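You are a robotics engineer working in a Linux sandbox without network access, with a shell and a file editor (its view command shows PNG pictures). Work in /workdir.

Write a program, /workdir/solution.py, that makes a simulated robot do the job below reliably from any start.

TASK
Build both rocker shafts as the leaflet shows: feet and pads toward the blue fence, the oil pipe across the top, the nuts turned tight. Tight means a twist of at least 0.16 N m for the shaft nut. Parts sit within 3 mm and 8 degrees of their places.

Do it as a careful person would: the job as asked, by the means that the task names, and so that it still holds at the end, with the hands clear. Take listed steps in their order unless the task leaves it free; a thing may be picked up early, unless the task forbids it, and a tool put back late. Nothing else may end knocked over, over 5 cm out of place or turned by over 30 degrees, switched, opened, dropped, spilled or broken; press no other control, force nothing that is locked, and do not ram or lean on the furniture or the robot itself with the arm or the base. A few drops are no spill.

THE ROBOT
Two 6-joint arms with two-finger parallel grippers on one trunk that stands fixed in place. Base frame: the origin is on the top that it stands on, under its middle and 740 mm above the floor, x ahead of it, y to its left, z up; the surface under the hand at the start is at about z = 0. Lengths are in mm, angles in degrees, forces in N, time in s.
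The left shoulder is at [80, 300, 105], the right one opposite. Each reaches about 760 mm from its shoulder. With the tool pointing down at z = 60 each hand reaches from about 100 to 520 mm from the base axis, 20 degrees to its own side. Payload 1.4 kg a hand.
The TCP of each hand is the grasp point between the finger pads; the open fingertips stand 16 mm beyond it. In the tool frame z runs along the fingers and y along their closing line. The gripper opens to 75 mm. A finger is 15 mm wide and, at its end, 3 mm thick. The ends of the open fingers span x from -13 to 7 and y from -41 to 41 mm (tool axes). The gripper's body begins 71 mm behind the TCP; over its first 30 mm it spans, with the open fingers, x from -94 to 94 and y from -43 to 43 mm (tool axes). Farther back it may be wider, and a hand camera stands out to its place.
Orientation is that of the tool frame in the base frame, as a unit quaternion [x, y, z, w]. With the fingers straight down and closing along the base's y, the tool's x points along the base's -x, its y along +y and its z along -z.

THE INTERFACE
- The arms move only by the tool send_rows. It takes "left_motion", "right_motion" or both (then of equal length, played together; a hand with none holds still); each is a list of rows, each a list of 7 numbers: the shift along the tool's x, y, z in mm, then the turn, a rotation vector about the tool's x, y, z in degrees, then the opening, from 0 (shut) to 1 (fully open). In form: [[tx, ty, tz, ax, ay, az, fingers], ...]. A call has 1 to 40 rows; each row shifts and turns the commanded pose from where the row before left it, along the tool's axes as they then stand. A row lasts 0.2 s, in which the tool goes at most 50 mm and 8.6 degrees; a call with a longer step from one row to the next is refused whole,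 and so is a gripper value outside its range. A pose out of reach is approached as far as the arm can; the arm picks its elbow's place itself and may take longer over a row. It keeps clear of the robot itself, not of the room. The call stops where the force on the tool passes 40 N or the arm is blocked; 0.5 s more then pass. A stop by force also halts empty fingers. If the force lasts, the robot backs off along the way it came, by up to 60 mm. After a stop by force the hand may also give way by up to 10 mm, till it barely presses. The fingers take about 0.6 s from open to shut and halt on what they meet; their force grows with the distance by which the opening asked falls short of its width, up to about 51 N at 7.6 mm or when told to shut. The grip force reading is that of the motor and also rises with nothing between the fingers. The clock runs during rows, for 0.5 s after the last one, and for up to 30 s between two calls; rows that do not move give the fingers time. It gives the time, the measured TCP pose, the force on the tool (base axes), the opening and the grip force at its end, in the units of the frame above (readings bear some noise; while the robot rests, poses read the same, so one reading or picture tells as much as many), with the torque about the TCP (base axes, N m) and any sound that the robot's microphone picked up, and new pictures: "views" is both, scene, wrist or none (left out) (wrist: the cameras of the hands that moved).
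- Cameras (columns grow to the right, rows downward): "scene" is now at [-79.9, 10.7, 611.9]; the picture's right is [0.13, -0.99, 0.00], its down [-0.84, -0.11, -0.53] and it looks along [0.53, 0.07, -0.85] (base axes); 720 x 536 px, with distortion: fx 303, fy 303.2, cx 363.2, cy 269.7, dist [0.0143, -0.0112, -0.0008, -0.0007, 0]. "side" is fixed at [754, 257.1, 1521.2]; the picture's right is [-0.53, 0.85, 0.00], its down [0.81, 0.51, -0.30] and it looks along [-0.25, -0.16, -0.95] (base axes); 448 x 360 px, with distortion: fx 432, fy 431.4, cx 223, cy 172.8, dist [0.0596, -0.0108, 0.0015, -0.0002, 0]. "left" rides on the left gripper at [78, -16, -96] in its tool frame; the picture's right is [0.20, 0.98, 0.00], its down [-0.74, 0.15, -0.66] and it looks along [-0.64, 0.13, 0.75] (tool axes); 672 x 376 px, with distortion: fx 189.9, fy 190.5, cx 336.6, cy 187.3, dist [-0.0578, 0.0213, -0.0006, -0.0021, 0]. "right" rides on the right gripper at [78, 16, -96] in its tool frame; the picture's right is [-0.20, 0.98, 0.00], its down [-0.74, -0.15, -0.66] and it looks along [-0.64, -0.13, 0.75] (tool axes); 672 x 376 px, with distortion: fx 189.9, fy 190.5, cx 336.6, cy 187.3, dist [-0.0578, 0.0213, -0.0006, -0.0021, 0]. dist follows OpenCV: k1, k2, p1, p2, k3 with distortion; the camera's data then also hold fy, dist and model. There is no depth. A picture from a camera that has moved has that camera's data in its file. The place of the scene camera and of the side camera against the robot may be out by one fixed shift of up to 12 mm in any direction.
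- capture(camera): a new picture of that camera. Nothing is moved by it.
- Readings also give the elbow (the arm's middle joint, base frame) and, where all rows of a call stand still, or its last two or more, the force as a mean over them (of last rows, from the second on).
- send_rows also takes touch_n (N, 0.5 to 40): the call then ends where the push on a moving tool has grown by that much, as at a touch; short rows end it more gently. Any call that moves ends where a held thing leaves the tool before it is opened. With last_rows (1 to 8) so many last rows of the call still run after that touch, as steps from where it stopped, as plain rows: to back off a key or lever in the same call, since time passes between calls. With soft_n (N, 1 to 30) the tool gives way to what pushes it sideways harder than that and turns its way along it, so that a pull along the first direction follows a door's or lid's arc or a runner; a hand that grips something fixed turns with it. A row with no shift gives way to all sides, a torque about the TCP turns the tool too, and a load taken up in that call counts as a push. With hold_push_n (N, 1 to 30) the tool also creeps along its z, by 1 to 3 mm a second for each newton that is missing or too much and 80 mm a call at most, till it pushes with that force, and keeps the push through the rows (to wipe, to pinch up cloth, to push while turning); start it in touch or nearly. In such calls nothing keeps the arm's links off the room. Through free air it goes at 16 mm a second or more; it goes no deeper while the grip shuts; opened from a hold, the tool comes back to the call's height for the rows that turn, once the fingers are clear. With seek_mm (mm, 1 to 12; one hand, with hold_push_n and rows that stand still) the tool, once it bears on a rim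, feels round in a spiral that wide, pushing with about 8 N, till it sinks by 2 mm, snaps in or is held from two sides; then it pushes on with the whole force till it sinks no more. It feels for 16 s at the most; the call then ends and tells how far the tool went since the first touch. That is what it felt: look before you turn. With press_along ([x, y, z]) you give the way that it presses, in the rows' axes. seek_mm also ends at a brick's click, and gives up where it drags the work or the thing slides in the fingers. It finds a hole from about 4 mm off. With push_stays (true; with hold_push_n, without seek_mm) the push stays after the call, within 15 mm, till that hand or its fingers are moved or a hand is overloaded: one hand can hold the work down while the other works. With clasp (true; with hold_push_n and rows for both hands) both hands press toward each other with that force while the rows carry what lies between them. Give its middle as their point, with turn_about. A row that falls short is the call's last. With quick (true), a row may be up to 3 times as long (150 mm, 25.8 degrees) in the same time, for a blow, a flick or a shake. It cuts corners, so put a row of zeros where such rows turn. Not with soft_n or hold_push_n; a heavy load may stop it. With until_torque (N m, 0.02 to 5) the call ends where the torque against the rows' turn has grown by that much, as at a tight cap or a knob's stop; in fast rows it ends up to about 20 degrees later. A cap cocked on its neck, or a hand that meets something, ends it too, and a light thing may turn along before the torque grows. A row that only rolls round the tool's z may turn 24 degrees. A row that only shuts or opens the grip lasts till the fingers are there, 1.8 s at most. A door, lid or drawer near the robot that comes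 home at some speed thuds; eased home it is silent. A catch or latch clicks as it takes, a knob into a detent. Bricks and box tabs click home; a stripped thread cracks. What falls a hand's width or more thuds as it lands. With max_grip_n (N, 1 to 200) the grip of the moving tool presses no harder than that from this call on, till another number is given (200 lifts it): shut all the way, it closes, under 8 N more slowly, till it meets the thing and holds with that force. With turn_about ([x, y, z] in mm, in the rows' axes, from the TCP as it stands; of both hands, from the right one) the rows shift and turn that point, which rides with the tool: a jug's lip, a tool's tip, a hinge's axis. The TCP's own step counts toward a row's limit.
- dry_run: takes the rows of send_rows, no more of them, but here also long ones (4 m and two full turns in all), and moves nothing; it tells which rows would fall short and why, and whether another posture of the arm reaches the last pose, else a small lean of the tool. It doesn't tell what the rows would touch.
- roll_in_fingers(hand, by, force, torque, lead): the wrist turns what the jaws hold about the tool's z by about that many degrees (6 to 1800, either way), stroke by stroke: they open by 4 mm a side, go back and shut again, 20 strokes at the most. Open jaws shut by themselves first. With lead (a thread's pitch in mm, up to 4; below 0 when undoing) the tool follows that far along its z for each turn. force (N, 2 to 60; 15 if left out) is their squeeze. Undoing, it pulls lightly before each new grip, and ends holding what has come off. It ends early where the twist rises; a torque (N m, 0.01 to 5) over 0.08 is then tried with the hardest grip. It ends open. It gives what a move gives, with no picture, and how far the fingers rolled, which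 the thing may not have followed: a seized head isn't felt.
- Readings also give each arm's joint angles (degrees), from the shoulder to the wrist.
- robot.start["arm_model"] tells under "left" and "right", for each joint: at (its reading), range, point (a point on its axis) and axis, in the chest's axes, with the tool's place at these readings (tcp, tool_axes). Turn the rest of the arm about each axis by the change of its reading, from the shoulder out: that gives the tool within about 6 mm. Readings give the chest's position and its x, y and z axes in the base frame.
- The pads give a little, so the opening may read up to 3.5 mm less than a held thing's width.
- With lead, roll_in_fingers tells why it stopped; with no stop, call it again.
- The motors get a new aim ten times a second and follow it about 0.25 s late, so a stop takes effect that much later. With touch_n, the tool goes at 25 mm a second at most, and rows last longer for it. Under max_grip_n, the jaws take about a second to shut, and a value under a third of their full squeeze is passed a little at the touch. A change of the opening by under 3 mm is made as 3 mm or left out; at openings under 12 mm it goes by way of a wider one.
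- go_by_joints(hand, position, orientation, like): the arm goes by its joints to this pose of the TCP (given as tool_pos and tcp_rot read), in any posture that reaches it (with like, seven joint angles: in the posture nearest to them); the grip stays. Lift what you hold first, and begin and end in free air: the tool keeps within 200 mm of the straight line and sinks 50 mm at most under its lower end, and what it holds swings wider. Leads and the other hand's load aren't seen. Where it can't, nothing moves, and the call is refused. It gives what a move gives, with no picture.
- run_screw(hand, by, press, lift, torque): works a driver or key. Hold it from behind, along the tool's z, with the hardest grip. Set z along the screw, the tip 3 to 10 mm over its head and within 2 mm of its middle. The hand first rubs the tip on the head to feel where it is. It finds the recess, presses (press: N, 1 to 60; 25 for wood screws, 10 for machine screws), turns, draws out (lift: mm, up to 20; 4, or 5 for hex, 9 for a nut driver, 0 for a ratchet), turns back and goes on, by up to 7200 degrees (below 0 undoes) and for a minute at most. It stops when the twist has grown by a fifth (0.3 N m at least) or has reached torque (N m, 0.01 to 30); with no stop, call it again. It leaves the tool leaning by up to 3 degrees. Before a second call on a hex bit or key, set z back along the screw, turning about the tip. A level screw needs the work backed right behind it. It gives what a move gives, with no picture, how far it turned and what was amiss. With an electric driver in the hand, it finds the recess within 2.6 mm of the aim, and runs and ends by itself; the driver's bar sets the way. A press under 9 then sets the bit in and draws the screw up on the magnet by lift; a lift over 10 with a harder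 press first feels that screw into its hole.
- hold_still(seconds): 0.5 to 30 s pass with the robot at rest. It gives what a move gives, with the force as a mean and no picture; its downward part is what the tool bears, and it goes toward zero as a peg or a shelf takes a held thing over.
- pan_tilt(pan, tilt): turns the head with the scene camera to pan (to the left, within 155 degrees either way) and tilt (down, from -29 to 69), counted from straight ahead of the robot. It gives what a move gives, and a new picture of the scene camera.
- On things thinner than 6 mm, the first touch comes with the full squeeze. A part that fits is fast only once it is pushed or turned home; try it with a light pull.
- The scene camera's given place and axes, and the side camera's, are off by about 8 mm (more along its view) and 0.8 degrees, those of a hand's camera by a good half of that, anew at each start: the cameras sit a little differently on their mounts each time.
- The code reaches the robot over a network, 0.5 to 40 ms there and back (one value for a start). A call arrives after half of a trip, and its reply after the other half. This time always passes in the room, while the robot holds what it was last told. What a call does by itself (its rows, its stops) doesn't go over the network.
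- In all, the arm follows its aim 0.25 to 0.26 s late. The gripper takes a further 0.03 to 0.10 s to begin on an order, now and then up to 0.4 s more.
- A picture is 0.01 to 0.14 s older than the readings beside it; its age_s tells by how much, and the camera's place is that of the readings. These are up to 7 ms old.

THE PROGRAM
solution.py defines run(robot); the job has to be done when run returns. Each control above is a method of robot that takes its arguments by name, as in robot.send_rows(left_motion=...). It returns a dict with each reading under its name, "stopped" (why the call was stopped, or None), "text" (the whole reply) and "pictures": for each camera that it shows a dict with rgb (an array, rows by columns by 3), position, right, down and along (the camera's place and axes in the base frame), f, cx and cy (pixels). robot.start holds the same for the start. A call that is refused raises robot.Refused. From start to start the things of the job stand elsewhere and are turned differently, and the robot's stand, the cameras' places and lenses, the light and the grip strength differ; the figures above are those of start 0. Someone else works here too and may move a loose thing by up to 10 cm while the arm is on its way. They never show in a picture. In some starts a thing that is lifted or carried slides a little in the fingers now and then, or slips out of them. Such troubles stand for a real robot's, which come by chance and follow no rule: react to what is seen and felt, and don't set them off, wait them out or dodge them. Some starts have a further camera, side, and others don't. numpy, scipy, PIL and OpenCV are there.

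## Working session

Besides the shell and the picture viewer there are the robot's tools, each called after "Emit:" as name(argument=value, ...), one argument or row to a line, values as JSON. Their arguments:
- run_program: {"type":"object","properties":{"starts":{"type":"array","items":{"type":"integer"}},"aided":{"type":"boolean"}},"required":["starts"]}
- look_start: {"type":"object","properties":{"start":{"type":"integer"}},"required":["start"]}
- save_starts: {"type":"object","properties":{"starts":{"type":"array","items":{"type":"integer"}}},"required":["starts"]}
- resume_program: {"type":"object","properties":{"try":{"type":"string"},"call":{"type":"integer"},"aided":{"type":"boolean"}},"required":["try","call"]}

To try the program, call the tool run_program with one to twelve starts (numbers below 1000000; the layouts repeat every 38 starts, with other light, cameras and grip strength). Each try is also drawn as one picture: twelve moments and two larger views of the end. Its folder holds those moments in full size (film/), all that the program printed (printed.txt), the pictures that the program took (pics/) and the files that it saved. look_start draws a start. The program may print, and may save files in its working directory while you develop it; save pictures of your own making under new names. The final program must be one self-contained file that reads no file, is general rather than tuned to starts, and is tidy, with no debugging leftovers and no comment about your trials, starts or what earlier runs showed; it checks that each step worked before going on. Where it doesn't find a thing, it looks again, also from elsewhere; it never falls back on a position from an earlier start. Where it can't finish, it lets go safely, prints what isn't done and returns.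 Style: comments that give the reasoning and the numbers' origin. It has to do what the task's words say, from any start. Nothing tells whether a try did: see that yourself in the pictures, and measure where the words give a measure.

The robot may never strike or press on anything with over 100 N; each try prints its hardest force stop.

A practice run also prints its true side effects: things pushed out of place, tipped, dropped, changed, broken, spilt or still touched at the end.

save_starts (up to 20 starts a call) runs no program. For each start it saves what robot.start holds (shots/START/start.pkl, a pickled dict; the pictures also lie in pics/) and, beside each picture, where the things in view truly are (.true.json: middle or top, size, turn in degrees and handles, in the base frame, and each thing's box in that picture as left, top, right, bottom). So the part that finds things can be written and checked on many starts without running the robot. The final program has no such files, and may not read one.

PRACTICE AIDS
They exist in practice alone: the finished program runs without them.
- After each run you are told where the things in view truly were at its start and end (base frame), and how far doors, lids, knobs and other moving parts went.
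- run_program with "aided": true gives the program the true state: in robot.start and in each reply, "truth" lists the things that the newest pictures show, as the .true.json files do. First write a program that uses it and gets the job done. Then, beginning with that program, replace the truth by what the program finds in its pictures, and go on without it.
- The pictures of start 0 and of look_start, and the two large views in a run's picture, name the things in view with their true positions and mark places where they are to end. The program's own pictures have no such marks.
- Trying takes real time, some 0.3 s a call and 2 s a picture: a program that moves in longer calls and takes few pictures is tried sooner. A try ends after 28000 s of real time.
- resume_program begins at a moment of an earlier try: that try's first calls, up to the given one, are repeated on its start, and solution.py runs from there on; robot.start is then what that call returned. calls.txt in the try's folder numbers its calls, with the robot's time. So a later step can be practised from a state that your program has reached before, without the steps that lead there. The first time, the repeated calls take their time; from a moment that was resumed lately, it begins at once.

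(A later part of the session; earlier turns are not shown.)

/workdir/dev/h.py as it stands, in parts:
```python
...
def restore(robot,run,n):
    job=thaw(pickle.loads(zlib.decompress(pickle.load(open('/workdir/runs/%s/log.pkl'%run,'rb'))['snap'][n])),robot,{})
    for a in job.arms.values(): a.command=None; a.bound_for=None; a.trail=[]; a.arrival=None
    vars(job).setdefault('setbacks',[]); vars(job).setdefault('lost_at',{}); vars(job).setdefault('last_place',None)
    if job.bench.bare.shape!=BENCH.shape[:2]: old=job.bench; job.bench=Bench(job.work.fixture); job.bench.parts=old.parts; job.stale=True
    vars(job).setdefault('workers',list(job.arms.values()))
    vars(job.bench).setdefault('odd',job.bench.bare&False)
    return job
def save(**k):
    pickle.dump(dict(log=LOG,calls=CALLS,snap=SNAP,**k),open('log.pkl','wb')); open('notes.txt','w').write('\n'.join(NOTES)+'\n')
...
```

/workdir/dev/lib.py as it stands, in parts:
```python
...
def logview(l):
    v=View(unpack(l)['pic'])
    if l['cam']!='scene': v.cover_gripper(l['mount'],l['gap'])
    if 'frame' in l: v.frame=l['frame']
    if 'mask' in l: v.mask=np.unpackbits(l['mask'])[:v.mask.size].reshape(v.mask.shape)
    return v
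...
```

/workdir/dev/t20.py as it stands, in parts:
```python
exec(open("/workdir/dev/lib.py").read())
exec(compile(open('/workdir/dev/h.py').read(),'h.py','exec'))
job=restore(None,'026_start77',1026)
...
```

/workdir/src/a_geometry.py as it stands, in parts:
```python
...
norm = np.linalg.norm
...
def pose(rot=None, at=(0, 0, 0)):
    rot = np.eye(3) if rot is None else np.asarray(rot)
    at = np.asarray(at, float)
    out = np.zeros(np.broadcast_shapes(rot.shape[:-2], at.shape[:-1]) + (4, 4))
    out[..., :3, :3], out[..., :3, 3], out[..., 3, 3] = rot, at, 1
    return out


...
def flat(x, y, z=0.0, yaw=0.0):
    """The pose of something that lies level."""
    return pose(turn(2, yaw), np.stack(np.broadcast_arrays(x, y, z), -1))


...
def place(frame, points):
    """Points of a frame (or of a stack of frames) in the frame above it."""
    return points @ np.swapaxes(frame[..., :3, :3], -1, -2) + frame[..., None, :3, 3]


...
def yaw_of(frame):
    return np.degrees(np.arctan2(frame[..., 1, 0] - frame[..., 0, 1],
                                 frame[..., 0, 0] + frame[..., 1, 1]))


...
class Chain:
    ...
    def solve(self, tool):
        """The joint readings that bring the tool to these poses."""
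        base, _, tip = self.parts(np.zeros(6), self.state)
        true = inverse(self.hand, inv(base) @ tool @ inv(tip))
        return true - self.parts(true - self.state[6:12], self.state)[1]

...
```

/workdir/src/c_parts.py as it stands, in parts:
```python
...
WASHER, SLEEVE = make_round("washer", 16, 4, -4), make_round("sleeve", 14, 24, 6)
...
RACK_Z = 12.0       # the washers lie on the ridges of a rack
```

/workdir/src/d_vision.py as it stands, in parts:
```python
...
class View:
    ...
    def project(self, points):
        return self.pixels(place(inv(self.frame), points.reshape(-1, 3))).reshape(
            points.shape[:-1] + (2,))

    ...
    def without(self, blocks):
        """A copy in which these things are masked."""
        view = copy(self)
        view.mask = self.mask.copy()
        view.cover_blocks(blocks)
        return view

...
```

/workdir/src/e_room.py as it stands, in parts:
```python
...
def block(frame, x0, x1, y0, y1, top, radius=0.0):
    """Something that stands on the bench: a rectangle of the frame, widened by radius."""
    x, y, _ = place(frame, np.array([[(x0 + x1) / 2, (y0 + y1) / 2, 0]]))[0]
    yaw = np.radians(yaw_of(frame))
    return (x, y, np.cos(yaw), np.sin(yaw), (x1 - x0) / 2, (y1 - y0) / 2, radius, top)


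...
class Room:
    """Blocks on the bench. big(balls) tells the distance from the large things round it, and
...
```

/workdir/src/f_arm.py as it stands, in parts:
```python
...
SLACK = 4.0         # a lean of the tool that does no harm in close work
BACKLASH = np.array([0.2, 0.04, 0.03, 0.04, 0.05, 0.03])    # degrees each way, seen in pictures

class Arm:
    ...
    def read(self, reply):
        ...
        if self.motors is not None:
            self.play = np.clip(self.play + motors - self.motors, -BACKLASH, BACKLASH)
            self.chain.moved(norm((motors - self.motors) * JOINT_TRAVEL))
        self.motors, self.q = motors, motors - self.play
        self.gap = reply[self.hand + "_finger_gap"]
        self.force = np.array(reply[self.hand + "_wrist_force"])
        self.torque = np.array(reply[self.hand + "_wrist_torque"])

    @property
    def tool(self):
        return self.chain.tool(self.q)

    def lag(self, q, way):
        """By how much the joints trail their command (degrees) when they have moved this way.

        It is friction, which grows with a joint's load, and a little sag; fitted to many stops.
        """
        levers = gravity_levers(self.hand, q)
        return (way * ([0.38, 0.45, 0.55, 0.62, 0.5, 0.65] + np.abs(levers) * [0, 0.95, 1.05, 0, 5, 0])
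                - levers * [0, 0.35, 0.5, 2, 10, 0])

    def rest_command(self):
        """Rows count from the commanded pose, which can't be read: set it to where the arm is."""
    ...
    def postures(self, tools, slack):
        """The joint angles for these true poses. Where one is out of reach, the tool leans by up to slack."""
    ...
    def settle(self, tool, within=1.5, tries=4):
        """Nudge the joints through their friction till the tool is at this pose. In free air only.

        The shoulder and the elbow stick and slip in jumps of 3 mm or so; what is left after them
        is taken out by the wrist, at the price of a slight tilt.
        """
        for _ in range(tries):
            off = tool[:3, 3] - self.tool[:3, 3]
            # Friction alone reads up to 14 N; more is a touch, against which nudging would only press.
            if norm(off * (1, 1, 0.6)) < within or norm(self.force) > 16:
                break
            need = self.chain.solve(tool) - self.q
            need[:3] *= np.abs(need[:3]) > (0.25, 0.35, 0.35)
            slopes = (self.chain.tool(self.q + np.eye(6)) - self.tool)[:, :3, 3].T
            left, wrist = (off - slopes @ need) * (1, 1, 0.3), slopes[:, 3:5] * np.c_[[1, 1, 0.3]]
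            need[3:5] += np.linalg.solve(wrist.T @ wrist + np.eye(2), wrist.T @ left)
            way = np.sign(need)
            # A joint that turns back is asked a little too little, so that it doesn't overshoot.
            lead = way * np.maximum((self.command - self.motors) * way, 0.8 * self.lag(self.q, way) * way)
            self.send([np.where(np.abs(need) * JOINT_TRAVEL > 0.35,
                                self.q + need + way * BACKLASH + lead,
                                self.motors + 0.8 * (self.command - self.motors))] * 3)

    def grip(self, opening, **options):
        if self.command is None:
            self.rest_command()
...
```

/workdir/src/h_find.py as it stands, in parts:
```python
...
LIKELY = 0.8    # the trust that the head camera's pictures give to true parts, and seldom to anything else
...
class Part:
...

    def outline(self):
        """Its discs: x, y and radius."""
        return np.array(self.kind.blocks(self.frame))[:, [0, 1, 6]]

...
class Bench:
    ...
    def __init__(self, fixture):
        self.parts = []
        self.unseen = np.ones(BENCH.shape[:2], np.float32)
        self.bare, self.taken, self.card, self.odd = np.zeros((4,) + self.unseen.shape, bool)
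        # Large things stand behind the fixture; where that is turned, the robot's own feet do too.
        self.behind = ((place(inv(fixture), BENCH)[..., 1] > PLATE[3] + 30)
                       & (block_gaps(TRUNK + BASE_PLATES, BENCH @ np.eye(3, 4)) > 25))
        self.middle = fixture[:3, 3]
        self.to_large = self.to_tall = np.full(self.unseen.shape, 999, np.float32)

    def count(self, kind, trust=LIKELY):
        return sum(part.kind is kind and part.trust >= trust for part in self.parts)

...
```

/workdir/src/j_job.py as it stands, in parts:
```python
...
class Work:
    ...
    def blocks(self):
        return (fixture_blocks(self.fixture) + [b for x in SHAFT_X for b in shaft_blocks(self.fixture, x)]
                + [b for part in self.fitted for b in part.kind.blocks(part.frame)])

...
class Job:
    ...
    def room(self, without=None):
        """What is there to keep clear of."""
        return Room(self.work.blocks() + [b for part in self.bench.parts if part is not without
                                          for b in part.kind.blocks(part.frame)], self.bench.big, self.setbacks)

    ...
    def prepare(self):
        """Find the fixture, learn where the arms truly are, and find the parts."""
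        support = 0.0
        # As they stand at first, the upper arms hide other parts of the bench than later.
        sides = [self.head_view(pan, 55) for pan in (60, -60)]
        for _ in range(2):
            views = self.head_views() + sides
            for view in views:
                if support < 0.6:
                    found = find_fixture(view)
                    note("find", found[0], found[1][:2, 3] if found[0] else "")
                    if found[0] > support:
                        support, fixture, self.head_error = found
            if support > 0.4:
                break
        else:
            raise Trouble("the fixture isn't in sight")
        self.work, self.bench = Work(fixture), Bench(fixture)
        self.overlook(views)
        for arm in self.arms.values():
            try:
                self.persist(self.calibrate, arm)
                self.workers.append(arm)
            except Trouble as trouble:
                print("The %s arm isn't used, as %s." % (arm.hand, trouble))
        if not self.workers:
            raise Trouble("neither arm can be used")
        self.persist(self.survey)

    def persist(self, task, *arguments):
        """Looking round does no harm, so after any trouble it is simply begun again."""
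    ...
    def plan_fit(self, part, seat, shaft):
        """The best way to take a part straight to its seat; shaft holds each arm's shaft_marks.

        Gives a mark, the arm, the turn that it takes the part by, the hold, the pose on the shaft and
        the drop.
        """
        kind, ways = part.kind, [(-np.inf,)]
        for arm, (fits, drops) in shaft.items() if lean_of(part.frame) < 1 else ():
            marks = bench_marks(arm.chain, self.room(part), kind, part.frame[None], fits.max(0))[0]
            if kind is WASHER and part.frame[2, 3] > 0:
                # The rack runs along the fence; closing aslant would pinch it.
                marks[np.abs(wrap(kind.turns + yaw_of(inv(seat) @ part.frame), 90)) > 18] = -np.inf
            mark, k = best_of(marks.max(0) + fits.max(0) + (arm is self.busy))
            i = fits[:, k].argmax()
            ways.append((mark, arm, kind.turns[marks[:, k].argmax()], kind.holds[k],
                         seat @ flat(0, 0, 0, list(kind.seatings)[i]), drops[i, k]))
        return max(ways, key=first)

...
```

View /workdir/v/a.png

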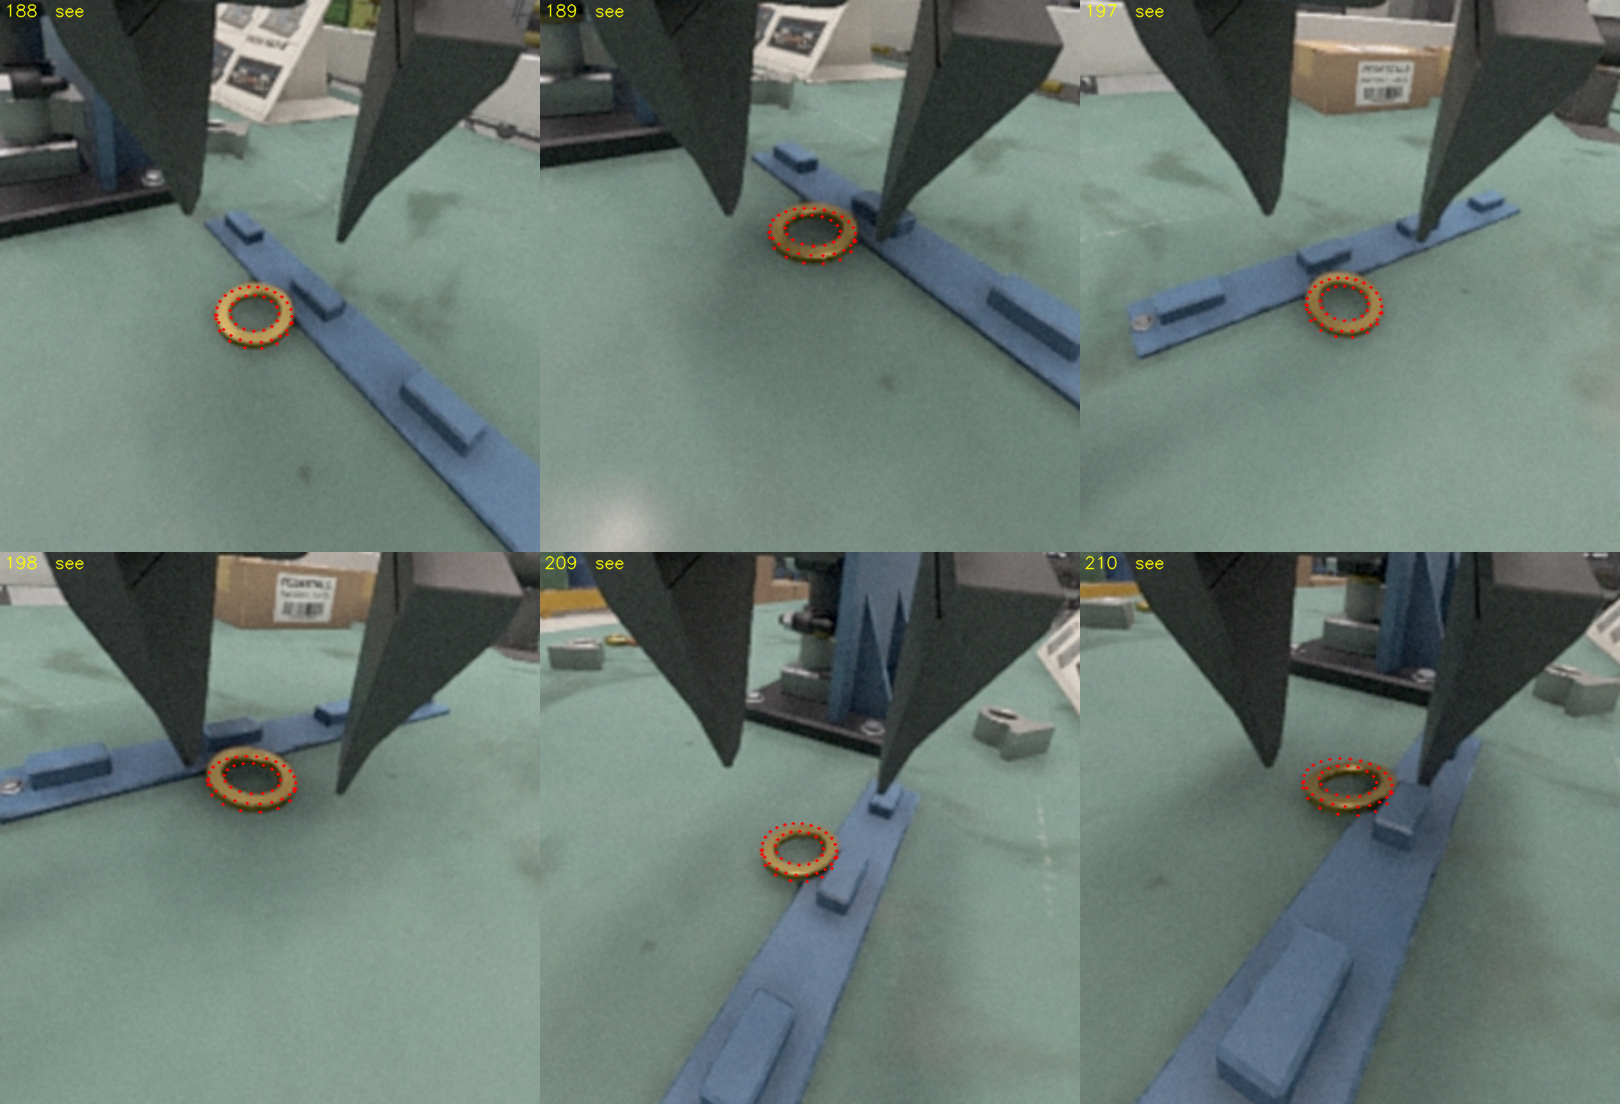

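View /workdir/v/b.png

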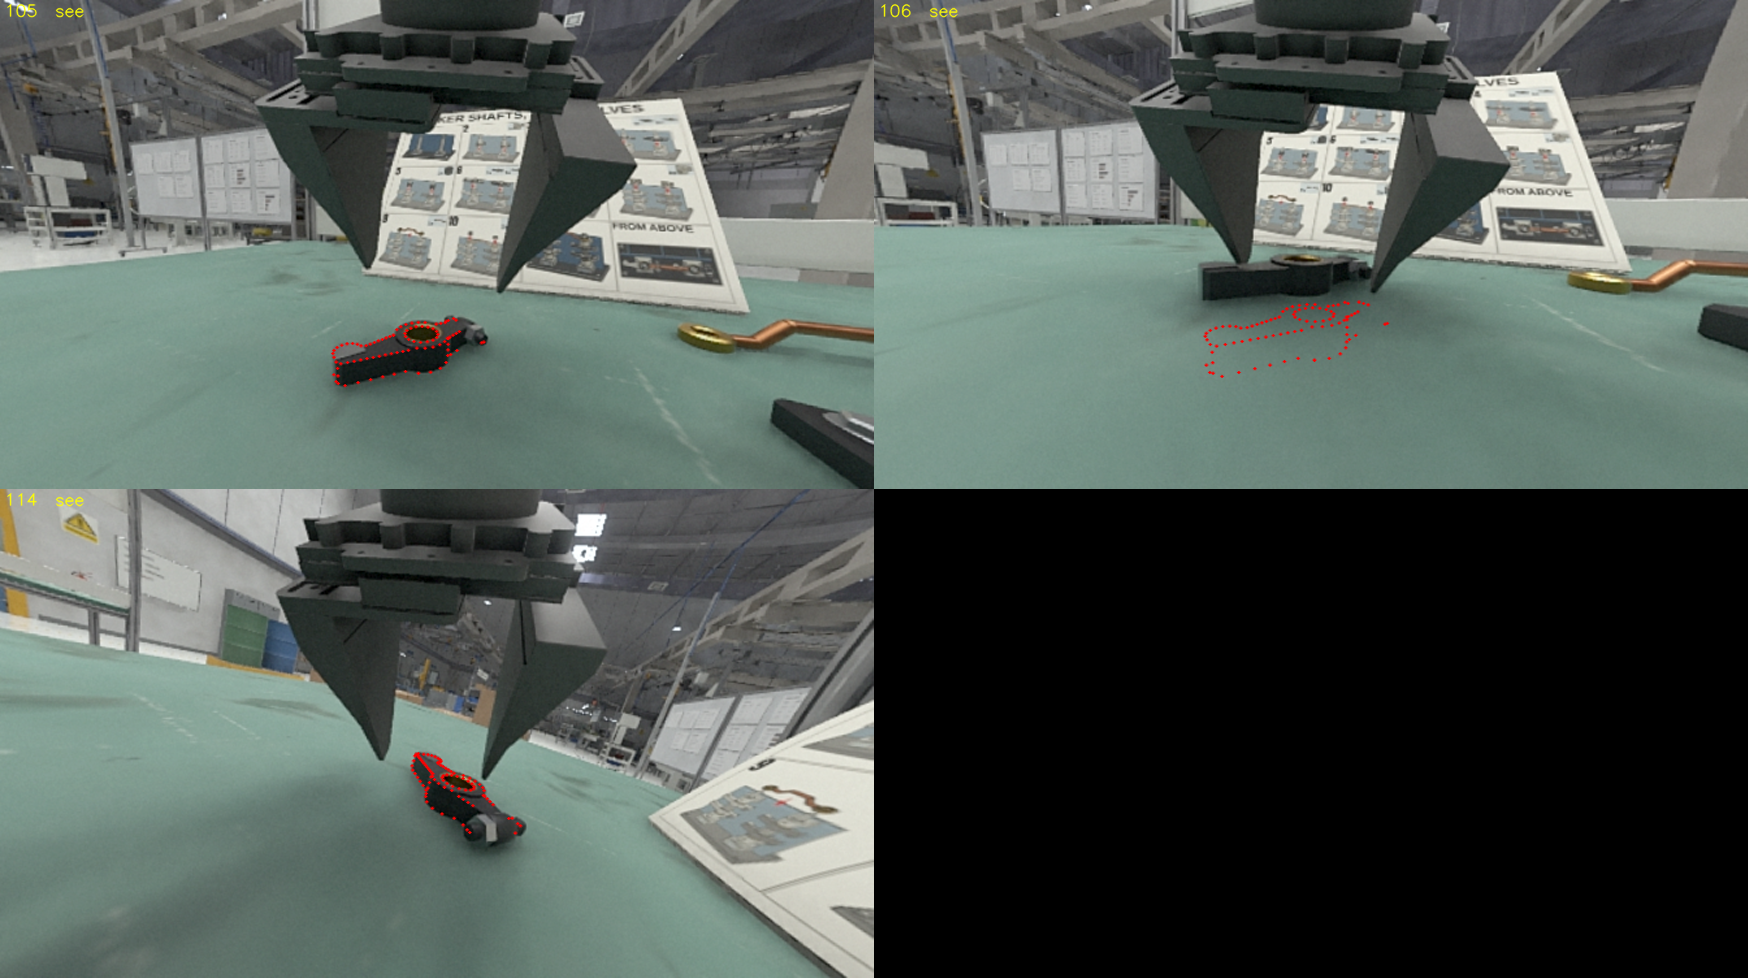

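```bash
cd /workdir/dev; export OMP_NUM_THREADS=1; cat > t48.py <<'E'
from lib import *
from PIL import Image
exec(compile(open('h.py').read(),'h.py','exec'))
run='040_start277'
P=pickle.load(open(f'../runs/{run}/log.pkl','rb')); L=P['log']
j=restore(None,run,min(P['snap']))
W=[p for p in j.bench.parts if p.kind is WASHER]; print([p.frame[:3,3] for p in W])
ims=[]
for k in (188,197,209):
    v=logview(L[k]); im=cv2.resize(L[k]['pic']['rgb'],None,fx=3,fy=3,interpolation=cv2.INTER_CUBIC)
    for p in W:
        f=flat(*p.frame[:2,3],0,yaw_of(j.work.fixture))
        for (a,b,z),col in (((15,5,12),(255,255,0)),((31,13,3),(255,0,0))):
            px=(v.project(place(f,np.array([(-a,-b,z),(a,-b,z),(a,b,z),(-a,b,z)],float)))+.5)*3
            cv2.polylines(im,[px.astype(np.int32)],True,col,1)
    ims.append(im[::-1,::-1][400:1128,600:1400])
Image.fromarray(np.hstack(ims)).save('../v/m.png')
E
python t48.py; sed -n 1,110p ../src/g_plan.py
```

```text
[array([383. , 161.4,  12. ]), array([252.6,  35.6,  12. ]), array([286.2,  64.9,  12. ]), array([329.3, 108.6,  12. ])]


# ----------------------------------------------------------------------------
# Choosing holds. A part stays level, so one hold has to do both where it lies and where it goes.
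# ----------------------------------------------------------------------------
HOVER = 45.0        # the hand looks at a part from this far over its hold
OVER_STUD = STUD_TOP + 14
SPARE = 20.0        # the fingers open this much wider than the part to take it
LET_GO = 7.0        # and this much to let it go next to the fence
NUT_SPARE = 12.0    # and this much to swing round a nut's corners
DRAGS = (40, 65, 100)   # how far a part may be dragged at a time
PASSING_GAP = 42.0  # the opening with which they pass either side of a hub


def above(tools, height):
    """These poses, raised in the plane between the fingers, so that they pass the part."""
    way = (0, 0, 1) - tools[..., 2, 1:2] * tools[..., :3, 1]
    return shifted(tools, height * way / way[..., 2:])


def hover(tools, height=HOVER):
    """Over these poses, and a little toward the hand, so that a far reach grows no farther."""
    return shifted(above(tools, height), -height / 3 * tools[..., :3, 2] * (1, 1, 0))


def comfort(chain, room, tools, gap):
    """A mark for each of the tool's poses: -inf where it is out of reach or too near something."""
    q = chain.solve(tools)
    marks = np.minimum(leeway(q), 14) / 2
    good = marks > 1
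    marks[~good] = -np.inf
    if good.any():
        bulk = room.bulk(chain, q[good])
        tips = room.tips(chain, tools[good], finger_balls(gap[good] if np.ndim(gap) else gap), bench=False)
        marks[good] += np.where((bulk > 5) & (tips > 1.5),
                                np.minimum(bulk, 25) / 2.5 + np.minimum(tips, 8), -np.inf)
        marks[good] -= room.dislike(chain, tools[good])
    return marks


def visit_marks(chain, room, tools, gap):
    """How well the hand comes down to these poses."""
    marks = comfort(chain, room, tools, gap)
    good = np.isfinite(marks)
    marks[good] = np.minimum(marks[good], comfort(chain, room, hover(tools[good]), gap[good] if np.ndim(gap) else gap))
    return marks


def bench_marks(chain, room, kind, frames, wanted=None):
    """marks[frame, turn, hold]: how well the hand takes the part there, or sets it down."""
    frames = frames[:, None] @ flat(0, 0, 0, kind.turns)
    marks = np.full(frames.shape[:2] + (len(kind.holds),), -np.inf)
    for k in np.flatnonzero(np.isfinite(wanted)) if wanted is not None else range(len(kind.holds)):
        hold = kind.holds[k]
        low = visit_marks(chain, room, hold.at(frames.reshape(-1, 4, 4)), hold.width + SPARE)
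        marks[..., k] = low.reshape(frames.shape[:2]) - hold.awkward
    return marks


def shaft_marks(chain, room, kind, seat):
    """marks[seating, hold] for putting a part on its seat, and how far over it the hand must let go.

    The fence and the shaft's top keep the gripper from the lower seats; the part slides the rest.
    """
    heights = np.r_[np.arange(OVER_STUD - seat[2, 3], 0, -4.0), 0]
    marks = np.full((len(kind.seatings), len(kind.holds)), -np.inf)
    drops = np.zeros(marks.shape)
    for (i, yaw), (k, hold) in product(enumerate(kind.seatings), enumerate(kind.holds)):
        tools = seat @ flat(0, 0, heights, yaw) @ hold.tool
        reach = leeway(chain.solve(tools)).min() if hold.pitch >= 20 else 0
        if reach < 3:
            continue
        clear = np.isfinite(comfort(chain, room, tools, hold.width + LET_GO))
        last = np.argmin(np.r_[clear, False]) - 1
        # The part must be well on the shaft by then; the pipe and the nuts go all the way.
        if last >= 0 and heights[last] <= max(0, SHOULDER_Z - 25 - seat[2, 3]):
            drops[i, k] = heights[last]
            # A steep hand sees the part and the stud from above, not edge on. A rocker that is held
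            # aslant brushes the fingers as it falls, and turns.
            marks[i, k] = (min(reach, 12) - 0.25 * heights[last] - 0.3 * hold.pitch - kind.seatings[yaw]
                           - 1.5 * hold.awkward ** 2 * (heights[last] > 0) - room.dislike(chain, tools[0]))
    return marks, drops


def stand_offs(tools):
    """These poses, drawn off the shaft in three ways: level, or upward where the arm can't fold as far."""
    ahead = turn(2, heading_of(tools))[..., 0]
    return np.array([shifted(tools, (0, 0, up) - back * ahead) for back, up in ((35, 0), (20, 15), (6, 28))])


def squaring(seat):
    """Ways to push a rocker true: the poses in which both fingertips touch its front, either side of
    the hub, those to start from, and the opening."""
    back = np.c_[FINGER_BACK, 0 * FINGER_Z, FINGER_Z]
    tools = []
    for rot in attitude(90, np.arange(25, 60, 5.0)):
        # The tips reach 9 mm down the rocker's side, which stands 8.7 mm before the shaft.
        edge = back @ rot.T
        reach = np.interp(edge[0, 2] + np.array([0, 9]), edge[:, 2], edge[:, 1]).max()
        tools.append(seat @ pose(rot, (0, -8.7 - reach, 5 - edge[0, 2])))
    return np.array(tools), shifted(np.array(tools), -12 * seat[:3, 1]), PASSING_GAP


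def pressing(seat, kind, along):
    """The same to press a part down, with the fingertips astride the shaft, along mm beyond its axis."""
    heading, pitch = (grid.ravel() for grid in np.meshgrid(np.arange(30, 151, 15.0), np.arange(25, 60, 5.0)))
    rots = attitude(heading, pitch)
    tools = seat @ pose(rots, (0, 0, kind.height) + along * turn(2, heading)[..., 0]
                        - rots @ (FINGER_FACE, 0, FINGER_Z[0]))
    # From as high as it can hang, but not from where the tips could land on the shaft's shoulder.
```

View /workdir/v/m.png

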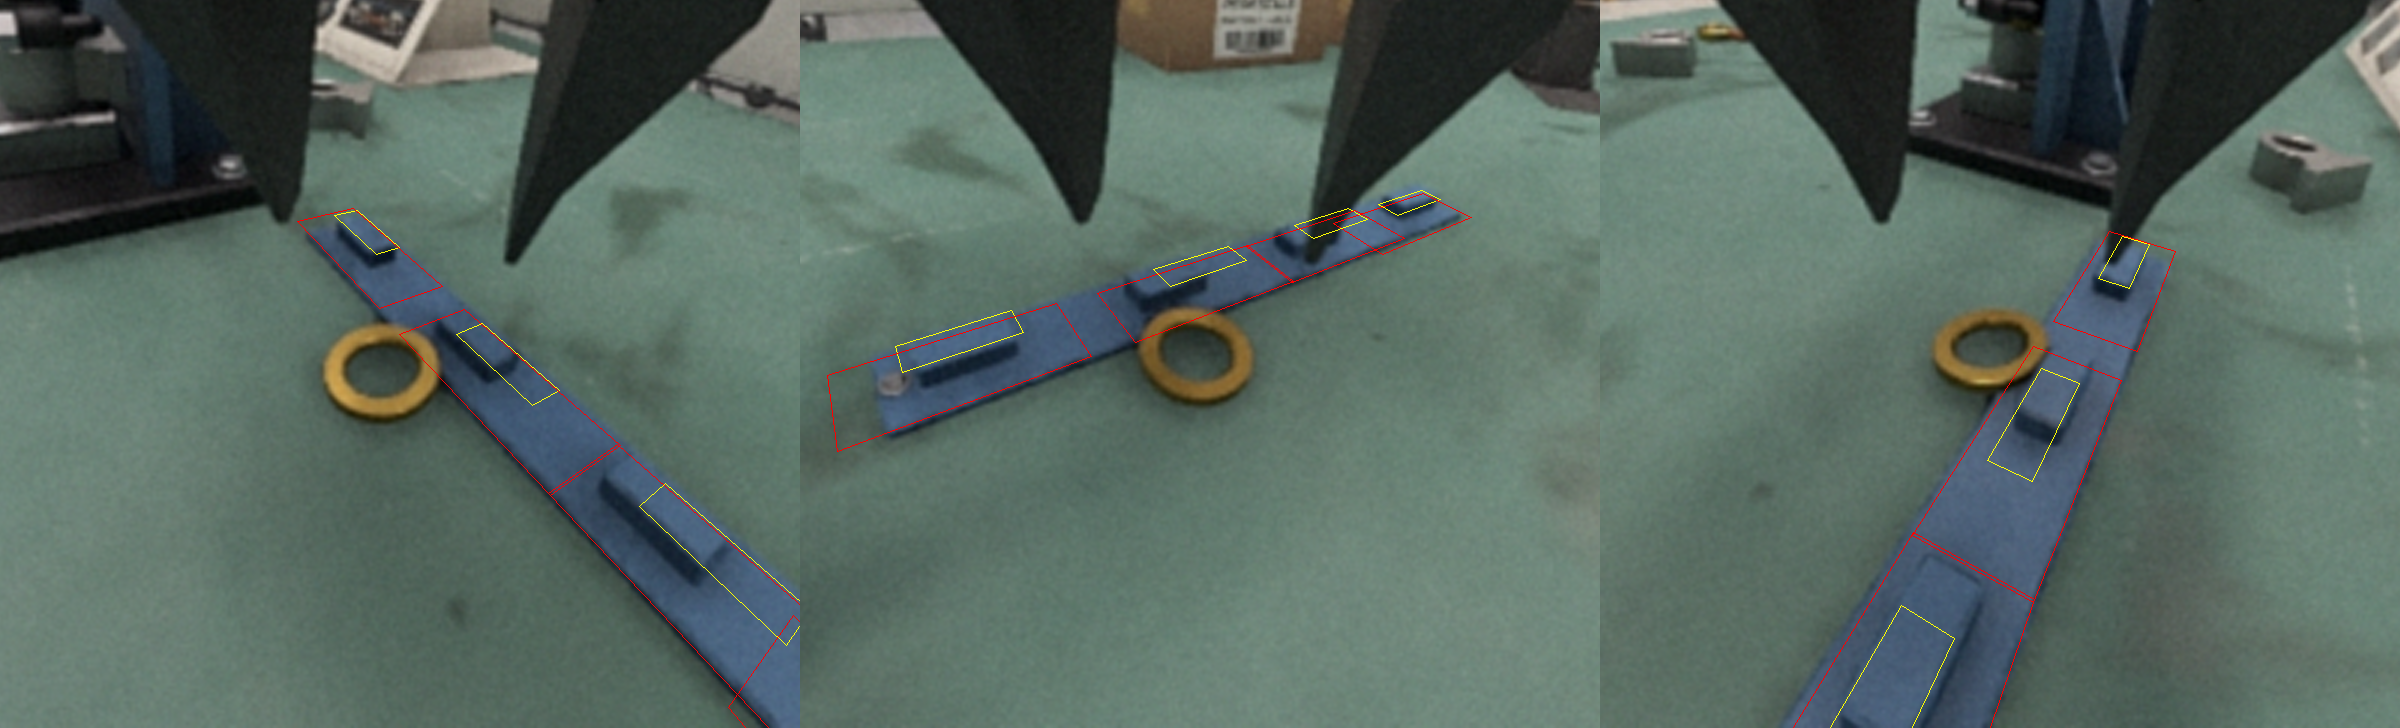

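```bash
cd /workdir/dev; ./px <<'EOF'
sub('src/h_find.py','''        self.parts = []
        self.unseen''','''        self.parts, self.rack = [], []
        self.unseen''')
sub('src/h_find.py','''    def count(self, kind, trust=LIKELY):''','''    def note_rack(self, yaw):
        """The rack lies under the washers that are on it: a strip 26 mm wide, with ridges of 10 mm."""
        self.rack = [block(flat(*part.frame[:2, 3], 0, yaw), -35, 35, -half, half, top)
                     for part in self.parts if part.on_rack for half, top in ((13, 4), (5, RACK_Z))]

    def count(self, kind, trust=LIKELY):''')
sub('src/h_find.py','''    def outline(self):
        """Its discs''','''    @property
    def on_rack(self):
        return self.kind is WASHER and abs(self.frame[2, 3] - RACK_Z) < 3

    def outline(self):
        """Its discs''')
sub('src/j_job.py','''        return Room(self.work.blocks() + [b for part in self.bench.parts if part is not without
                                          for b in part.kind.blocks(part.frame)], self.bench.big, self.setbacks)''',
'''        loose = [b for part in self.bench.parts if part is not without for b in part.kind.blocks(part.frame)]
        rack = [] if without is not None and without.on_rack else self.bench.rack
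        return Room(self.work.blocks() + loose + rack, self.bench.big, self.setbacks)''')
sub('src/j_job.py','''        self.persist(self.survey)
''','''        self.persist(self.survey)
        self.bench.note_rack(yaw_of(fixture))
''')
sub('src/j_job.py','''            if kind is WASHER and part.frame[2, 3] > 0:''','''            if part.on_rack:''')
sub('src/f_arm.py','''            # Friction alone reads up to 14 N; more is a touch, against which nudging would only press.
            if norm(off * (1, 1, 0.6)) < within or norm(self.force) > 16:
                break
            need = self.chain.solve(tool) - self.q''','''            if norm(off * (1, 1, 0.6)) < within or norm(self.force) > TOUCH:
                break
            need = self.postures(tool[None], SLACK)[0] - self.q''')
sub('src/f_arm.py','''                                self.motors + 0.8 * (self.command - self.motors))] * 3)
''','''                                self.motors + 0.8 * (self.command - self.motors))] * 3)
        if norm(self.force) > TOUCH:    # nudging on would only press harder
            self.rest_command()
''')
sub('src/f_arm.py','''BACKLASH = np''','''TOUCH = 16.0        # N; the joints' friction alone reads up to 14
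BACKLASH = np''')
sub('src/f_arm.py','''till the tool is at this pose. In free air only.''','''till the tool is at this pose, or touches something.''')
sub('dev/h.py','''    vars(job.bench).setdefault('odd',''','''    vars(job.bench).setdefault('rack',[])
    vars(job.bench).setdefault('odd',''')
EOF
sed -n 110,245p ../src/g_plan.py; grep -E "examine|TROUBLE|shift|survey" ../runs/040_start277/notes.txt | cut -c1-170 | head -70
```

```text
    # From as high as it can hang, but not from where the tips could land on the shaft's shoulder.
    rise = np.clip(SHOULDER_Z - 3 - seat[2, 3] - kind.height, 14, 50)
    return tools, shifted(tools, (0, 0, rise)), 2 * SHAFT_RADIUS + 3.4


def best_of(marks):
    """The highest mark and its indices."""
    return (marks.max(), *np.unravel_index(marks.argmax(), marks.shape))


def widest_swing(chain, room, seat):
    """The hold on a nut that can turn it farthest in one stroke: its mark, the hold and the headings."""
    headings = np.arange(-60, 241, 5.0)
    best = (-np.inf, None, None)
    for hold in NUT.holds[1:]:
        marks = np.min([comfort(chain, room, seat @ flat(0, 0, z, headings) @ hold.tool, hold.width + NUT_SPARE)
                        for z in (0, 12, OVER_STUD - seat[2, 3])], 0)
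        for count in (23, 21, 13, 11):      # strokes of 110, 100, 60 or 50 degrees
            spans = np.lib.stride_tricks.sliding_window_view(marks, count).min(1)
            mark = spans.max() + 0.6 * count - 0.2 * hold.pitch
            if mark > best[0]:
                best = (mark, hold, headings[[spans.argmax() + count - 1, spans.argmax()]])
    return best


PADS = np.array([(x, side * 0.01, z, 0) for side in (-1, 1) for x in (3, -3) for z in (14.5, 9)])


class Pinches:
    """Rough holds on a part as it lies, drawn at random. They only have to shift it on the bench, so
    the hand may lean any way and come skewed: the closing fingers turn the part square.

    tools are the tool's poses in the part's frame before the fingers close, held those after it.
    """

    def __init__(self, part, count=40000):
        kind = part.kind
        x, y, z, heading, roll, width = kind.pinches[draw.integers(len(kind.pinches), size=count)].T
        lines = flat(0, 0, 0, draw.choice(kind.turns, count)) @ flat(x, y, z, heading) @ pose(turn(0, roll))
        skews = draw.normal(size=(count, 3)) * (15, 0, 35) * draw.random((count, 1))
        square = lines @ nudge(np.c_[0 * skews, skews]) @ inv(lines)
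        tools = part.frame @ square @ lines @ pose(at=(0, 0, 0), rot=turn(1, draw.uniform(0, 360, count)) @ turn(
            2, draw.choice((0, 180), count))) @ pose(at=(0, 0, -10))
        down = tools[:, 2, 2] < -0.5
        tools, square, skews, width, off = tools[down], square[down], skews[down], width[down], np.hypot(x, y)[down]
        gaps = np.minimum(width + draw.choice((12, 20, 36), len(width)), FULL_GAP)
        ground = max(0, lowest(part.frame, kind.balls)) + draw.uniform(0.5, 3, len(width))
        tools = inv(part.frame) @ above(tools, np.maximum(0, ground - finger_height(tools, gaps))[:, None])
        # How deep the pads of the shallower finger would be in the part, 4 mm on from the touch.
        bite = -kind.gaps(carried(tools, finger_balls(width - 8, PADS))).reshape(-1, 2, 4).min(2).max(1)
        k = np.flatnonzero(bite > 1.4)[:5000]
        clear = np.min([kind.gaps(carried(tools[k], finger_balls(gaps[k], balls))).min(1)
                        for balls in np.array_split(FINGERS, 8)], 0)
        marks = (np.minimum(clear - 6, 0) + 2 * np.minimum(bite[k] - 3.5, 0) - np.abs(skews[k]) @ (0.15, 0, 0.12)
                 - off[k] / 20)
        k, self.marks = k[clear > 2], marks[clear > 2]
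        self.tools, self.held, self.gaps = tools[k], inv(square[k]) @ tools[k], gaps[k]


def finger_height(tools, gaps):
    return lowest(tools, FINGERS) - gaps / 2 * np.abs(tools[:, 2, 1])


def best_shift(chain, room, part, pinches, spots, onward):
    """The best way to bring a part to one of the spots, whose marks are onward: its mark, the pinch's
    number and the part's pose as it is let go.

    A part that has tipped over is put down as nearly upright as the hand can, and falls the rest.
    """
    taken = pinches.marks + visit_marks(chain, room, part.frame @ pinches.tools, pinches.gaps)
    if not np.isfinite(taken).any() or not len(spots):
        return -np.inf, None, None
    k = draw.choice(np.flatnonzero(np.isfinite(taken)), 30000)
    tilts = draw.uniform(0, lean_of(part.frame), len(k))
    axes = turn(2, draw.uniform(0, 360, len(k)))[..., 0]
    rests = nudge(np.c_[0 * axes, axes * tilts[:, None]])
    rests[:, 2, 3] -= lowest(rests, part.kind.balls)
    drops = np.maximum(0, 0.5 - finger_height(rests @ pinches.held[k], pinches.gaps[k]))
    rests[:, 2, 3] += drops
    tools, costs = rests @ pinches.held[k], 0.3 * tilts + 0.5 * drops
    fit = (lowest(tools, body_balls(chain.hand)) > 7) & (tools[:, 2, 2] < -0.25) & (np.abs(tools[:, 2, 1]) < 0.85)
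    n = draw.choice(np.argsort(np.where(fit, costs - taken[k], np.inf))[:np.clip(fit.sum(), 1, 1000)], 8000)
    j = draw.integers(len(spots), size=len(n))
    goals = spots[j] @ flat(0, 0, 0, draw.choice(part.kind.turns, len(n))) @ rests[n]
    stages = np.array([taken[k[n]], visit_marks(chain, room, goals @ pinches.held[k[n]], pinches.gaps[k[n]]),
                       onward[j]])
    mark, best = best_of(stages.min(0) + 0.1 * stages.sum(0) - costs[n])
    return mark, k[n[best]], goals[best]


def ease(room, points):
    """A mark for places on the bench: with room round them, and neither near an arm nor far from both."""
    gaps = room.gaps(np.c_[points[:, :2], 0 * points[:, :2]], bench=False)
    reach = np.min([norm(points - base, axis=1) for base in BASE.values()], 0)
    return np.minimum(gaps, 100) / 20 - np.abs(reach - 330) / 30


def best_drag(chain, room, part, count=200000):
    """The best way to drag a part that can't be gripped where it lies: the shut fingers reach over one
    of its edges, bear on it and draw back. Gives a mark, the tool's pose in the part's frame, and the way."""
    kind = part.kind
    balls = carried(part.frame, kind.balls)
    middle = balls[:, :3].mean(0)
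    # The tips go beyond an outer edge or into a bore: x, y, the top's height, and how far on at least and most.
    hooks = [(x, y, z + size, 7, 15) for x, y, z, size in balls if z > middle[2] - 0.1]
    if lean_of(part.frame) < 1:
        hooks += [(*(part.frame @ (x, 0, kind.height, 1))[:3], 0, bore - 5) for x, bore in kind.bores] * len(hooks)
    # Drawn at random: the share of that stretch, the heading, the pitch and the roll. Rolled on its
    # side, with the camera out of the way, the hand can lie flatter and reaches farther.
    edges, choice = draw.choice(hooks, count), draw.random((count, 4)) * (1, 360, 68, 360)
    for anew in (True, False):
        ahead = turn(2, choice[:, 1])[..., 0]
        tips = edges[:, :3] + ahead * (edges[:, 3:4] + choice[:, :1] * np.diff(edges[:, 3:])) + (0, 0, 6)
        rots = attitude(choice[:, 1], choice[:, 2]) @ turn(2, choice[:, 3])
        tools = pose(rots, tips - rots @ FINGERS[:4, :3].mean(0))
        k = np.flatnonzero(leeway(chain.solve(tools)) > 2)
        k = k[(norm(tips[k, None, :2] - balls[:, :2], axis=2) - balls[:, 3]).min(1) > 2.5][:10000]
        if not len(k):
            return -np.inf, None, None
        if anew:    # few may be in reach, so more are drawn round those that are
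            k = draw.choice(k, count // 4)
            edges, choice = edges[k], choice[k] + draw.normal(size=(len(k), 4)) * (0.3, 6, 3, 20)
            choice = np.clip(choice, (0, -90, 0, -90), (1, 450, 68, 450))
    k = k[np.isfinite(comfort(chain, room, tools[k], 0))][:2000]
    if not len(k):
        return -np.inf, None, None
    tools, ways, arms = tools[k], -draw.choice(DRAGS, (len(k), 1)) * ahead[k], middle - edges[k, :3]
    marks = np.min([comfort(chain, Room([]), shifted(tools, (0, 0, -6)), 0)]
                   + [visit_marks(chain, room, shifted(tools, share * ways), 0) for share in (0, 0.5, 1)], 0)
    marks[kind.gaps(carried(inv(part.frame) @ tools, FINGERS)).min(1) < 0] = -np.inf
    # Wanted: fingers whose underside falls steeply, a pull in line with the part's middle, a free way.
    fall = lowest(tools, FINGERS[FINGERS[:, 2] == 1]) - lowest(tools, FINGERS[:4])
    swept = room.gaps(carried(pose(at=np.linspace(0, 1, 6)[:, None, None] * ways), balls[::2]), bench=False)
    mark, best = best_of(marks / 2 + 2 * np.minimum(fall, 7) - np.abs(np.cross(arms, ahead[k])[:, 2]) / 5
                         + np.minimum(swept.min((0, 2)), 4) + 3 * ease(room, middle + ways))
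    return mark, inv(part.frame) @ tools[best], ways[best]
  39 p16  survey [('ped', 4, 3, 4), ('inl', 0, 0, 2), ('exh', 2, 0, 2), ('sle', 2, 1, 2), ('nut', 0, 0, 2)]
  44 p17  survey [('ped', 4, 3, 4), ('inl', 1, 1, 2), ('exh', 2, 1, 2), ('sle', 2, 1, 2), ('nut', 0, 0, 2)]
  46 p18  survey [('ped', 4, 3, 4), ('inl', 1, 1, 2), ('sle', 2, 1, 2), ('nut', 2, 1, 2)]
  48 p19  survey [('inl', 1, 1, 2), ('sle', 2, 1, 2), ('nut', 2, 1, 2)]
  51 p20  survey [('inl', 1, 1, 2), ('sle', 2, 1, 2), ('nut', 2, 1, 2)]
  53 p21  survey [('inl', 1, 1, 2), ('sle', 2, 1, 2), ('nut', 2, 1, 2)]
  55 p22  survey [('inl', 1, 1, 2), ('sle', 2, 1, 2), ('nut', 3, 1, 2)]
  57 p23  survey [('inl', 1, 1, 2), ('sle', 2, 1, 2)]
  59 p24  survey [('inl', 1, 1, 2), ('sle', 2, 1, 2)]
  61 p25  survey [('inl', 1, 1, 2), ('sle', 2, 1, 2)]
  63 p26  survey [('inl', 1, 1, 2)]
  66 p27  survey [('inl', 1, 1, 2)]
  68 p28  survey [('inl', 1, 1, 2)]
  70 p29  survey [('inl', 1, 1, 2)]
  72 p30    shift 17.75 right [134.8  -9.3] lean 0.00 tool [-0.5  0.  -0.9] at [ 0.  -4.5 19.9] skew [0. 0. 0.] gap 54.00 to [503.1 -63.2   0. ] lean 0.00
  93 p34  examine pedestal [510.  -65.2   0. ] 48.44 at [505.  -64.8   0. ] lean 0.00 yaw -97.07 [6.7 0.  0. ]
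 130 p40    shift 20.36 left [267.9 351. ] lean 0.00 tool [ 0.1  0.  -1. ] at [-0.  -0.9 21. ] skew [ 0. -0. -0.] gap 54.00 to [410.8  86.9   0. ] lean 0.00
 150 p44  examine pedestal [415.4  93.1   0. ] 46.75 at [411.2  88.9   0. ] lean 0.00 yaw -45.88 [6.6 0.  0. ]
 309 p80    shift 20.49 right [154.4 239.3] lean 0.00 tool [-0.6 -0.  -0.8] at [ 2.9 -5.  20.2] skew [ 0. -0.  0.] gap 40.00 to [381.   11.9   0. ] lean 0.00
 322 p82  TROUBLE the right arm was stopped: stopped in row 21 (right hand): the held thing left the tool; the commanded pose is now the measured one
 339 p87  survey [('sle', 1, 0, 1)]
 342 p88  survey [('sle', 1, 0, 1)]
 345 p89  survey [('sle', 1, 0, 1)]
 347 p90  survey [('sle', 1, 0, 1)]
 349 p91  survey [('sle', 1, 0, 1)]
 352 p92  survey []
 356 p94  examine sleeve [261.9 163.4   0. ] 37.20 at [260.6 162.2  -0. ] lean 0.00 yaw -164.99 [6.7 0.  0. ]
 381 p100 survey [('inl', 0, 0, 1)]
 383 p101 survey [('inl', 0, 0, 1)]
 386 p102 survey [('inl', 0, 0, 1)]
 388 p103 survey [('inl', 0, 0, 1)]
 390 p104 survey [('inl', 0, 0, 1)]
 392 p105 survey [('inl', 0, 0, 1)]
 395 p106 survey [('inl', 0, 0, 1)]
 397 p107 survey [('inl', 0, 0, 1)]
 399 p108 survey [('inl', 0, 0, 1)]
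 401 p109 survey [('inl', 0, 0, 1)]
 403 p110 survey [('inl', 0, 0, 1)]
 405 p111 survey [('inl', 0, 0, 1)]
 408 p112 survey [('inl', 0, 0, 1)]
 410 p113 survey [('inl', 0, 0, 1)]
 412 p114 TROUBLE no inlet rocker is in sight
 434 p121 examine inlet rocker [530. 250.   0.] 8.00
 438 p123 examine inlet rocker [449.7 372.   11.7] 8.00
 442 p125 examine inlet rocker [421.6 343.5  11.7] 8.00
 442 p125 survey [('inl', 0, 0, 1)]
 444 p126 survey [('inl', 0, 0, 1)]
 446 p127 survey [('inl', 0, 0, 1)]
 449 p128 survey [('inl', 0, 0, 1)]
 451 p129 survey [('inl', 0, 0, 1)]
 453 p130 survey [('inl', 0, 0, 1)]
 455 p131 survey [('inl', 0, 0, 1)]
 457 p132 survey [('inl', 0, 0, 1)]
 459 p133 survey [('inl', 0, 0, 1)]
 461 p134 survey [('inl', 0, 0, 1)]
 463 p135 survey [('inl', 0, 0, 1)]
 465 p136 survey [('inl', 0, 0, 1)]
 467 p137 survey [('inl', 0, 0, 1)]
 469 p138 survey [('inl', 0, 0, 1)]
 473 p141 examine inlet rocker [800.9 589.6   0. ] 8.00
 477 p143 examine inlet rocker [110.   36.7   0. ] 8.00
 482 p145 examine inlet rocker [750. 610.   0.] 36.26 at [790.3 587.1  -0. ] lean 0.00 yaw -12.53 [7.2 0.  0.9]
 482 p145   shift -0.38 left [790.3 587.1] lean 0.00 DRAG [-0.   0.9 -0.5] [-50.7   2.1  28.1] [-97.9 -20.5  -0. ]
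 498 p149 examine inlet rocker [703.7 575.5   0. ] 36.76 at [782.7 591.8  -0. ] lean 0.00 yaw 1.28 [6.7 0.  0.5]
 498 p149   shift 0.34 left [782.7 591.8] lean 0.00 DRAG [-0.1  0.9 -0.5] [-50.4   9.9  28.1] [-99.7  -7.1  -0. ]
 512 p153 examine inlet rocker [695.  586.7   0. ] 36.90 at [770.6 592.5  -0. ] lean 0.00 yaw 6.27 [6.8 0.  0. ]
 512 p153   shift -0.46 left [770.6 592.5] lean 0.00 DRAG [-0.  -0.8 -0.6] [-49.2   5.2  29.5] [-33.4 -22.   -0. ]
 526 p157 examine inlet rocker [734.2 573.3   0. ] 49.19 at [765.6 599.9  -0. ] lean 0.00 yaw 17.90 [6.9 0.  0. ]
 526 p157   shift 1.29 left [765.6 599.9] lean 0.00 DRAG [-0.3  0.8 -0.5] [-52.1   9.2  28.9] [-99.3 -11.8  -0. ]
 543 p161 examine inlet rocker [676.9 581.9   0. ] 54.56 at [676.7 582.2  -0. ] lean 0.00 yaw 23.21 [7.1 0.  0. ]
```

```bash
cd /workdir/dev; cat final.py; python final.py; wc ../solution.py; awk 'length>120' ../solution.py | head; grep -n -i -E "note\(|# dev|features|trial|start [0-9]|run [0-9]" ../solution.py | head; sed -n 1,100p ../solution.py; python -m pyflakes ../solution.py 2>&1 | head
```

```text
"""Builds the clean program: the sources without their note() calls and '# dev' lines."""
import ast,glob,sys
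text=''.join(open(f).read() for f in sorted(glob.glob('/workdir/src/[a-y]_*.py')))
lines=text.split('\n'); drop=set()
for n in ast.walk(ast.parse(text)):
    if isinstance(n,ast.Expr) and isinstance(n.value,ast.Call) and getattr(n.value.func,'id','')=='note':
        drop|=set(range(n.lineno-1,n.end_lineno))
out='\n'.join(l for i,l in enumerate(lines) if i not in drop and not l.endswith('# dev'))
compile(out,'solution.py','exec')
open(sys.argv[1] if len(sys.argv)>1 else '/workdir/solution.py','w').write(out)
for i,l in enumerate(out.split('\n')):
    if len(l)>120: print('long',i+1,len(l),l.strip()[:80])
print(out.count('\n'),'lines')
2714 lines
  2714  18526 140947 ../solution.py
from collections import Counter
from contextlib import suppress
from copy import copy
from itertools import product
from operator import itemgetter

import cv2
import numpy as np
from scipy.sparse.csgraph import dijkstra
from scipy.spatial.transform import Rotation

# ----------------------------------------------------------------------------
# Geometry. Poses are 4 x 4 matrices; lengths are in mm and angles in degrees.
# ----------------------------------------------------------------------------
inv = np.linalg.inv
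norm = np.linalg.norm
draw = np.random.default_rng(0)


def pose(rot=None, at=(0, 0, 0)):
    rot = np.eye(3) if rot is None else np.asarray(rot)
    at = np.asarray(at, float)
    out = np.zeros(np.broadcast_shapes(rot.shape[:-2], at.shape[:-1]) + (4, 4))
    out[..., :3, :3], out[..., :3, 3], out[..., 3, 3] = rot, at, 1
    return out


def turn(axis, angle):
    """Rotation(s) about the axis 0, 1 or 2."""
    a = np.radians(angle)
    i, j = (axis + 1) % 3, (axis + 2) % 3
    out = np.zeros(np.shape(a) + (3, 3))
    out[..., axis, axis] = 1
    out[..., i, i] = out[..., j, j] = np.cos(a)
    out[..., j, i], out[..., i, j] = np.sin(a), -np.sin(a)
    return out


def flat(x, y, z=0.0, yaw=0.0):
    """The pose of something that lies level."""
    return pose(turn(2, yaw), np.stack(np.broadcast_arrays(x, y, z), -1))


def nudge(v):
    """The pose of a shift v[:3] and a rotation vector v[3:]."""
    v = np.asarray(v, float)
    return pose(Rotation.from_rotvec(v[..., 3:], degrees=True).as_matrix(), v[..., :3])


def rotvec(rot):
    return Rotation.from_matrix(rot).as_rotvec(degrees=True)


def six(frame):
    """The inverse of nudge."""
    return np.concatenate([frame[..., :3, 3], rotvec(frame[..., :3, :3])], -1)


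def place(frame, points):
    """Points of a frame (or of a stack of frames) in the frame above it."""
    return points @ np.swapaxes(frame[..., :3, :3], -1, -2) + frame[..., None, :3, 3]


def shifted(frame, by):
    out = frame.copy()
    out[..., :3, 3] += by
    return out


def slid(frame, x, y, yaw):
    """The frame, shifted over the bench and turned about the upright through its origin."""
    spot = pose(at=frame[:3, 3])
    return spot @ flat(x, y, 0, yaw) @ inv(spot) @ frame


def lowest(frames, balls):
    """The height of the lowest of a frame's balls (x, y, z, radius)."""
    return (frames[..., 2, :3] @ balls[:, :3].T - balls[:, 3]).min(-1) + frames[..., 2, 3]


def yaw_of(frame):
    return np.degrees(np.arctan2(frame[..., 1, 0] - frame[..., 0, 1],
                                 frame[..., 0, 0] + frame[..., 1, 1]))


def lean_of(frame):
    return np.degrees(np.arccos(np.clip(frame[..., 2, 2], -1, 1)))


def wrap(angle, period=360.0):
    return (angle + period / 2) % period - period / 2


def attitude(heading, pitch):
    """Fingers down, then swung toward the heading by pitch: the closing line stays level."""
    return turn(2, heading) @ turn(1, 180.0 - np.asarray(pitch))


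def heading_of(tool):
    """The way that the hand faces; the closing line lies across it."""
python3.13: No module named pyflakes
```

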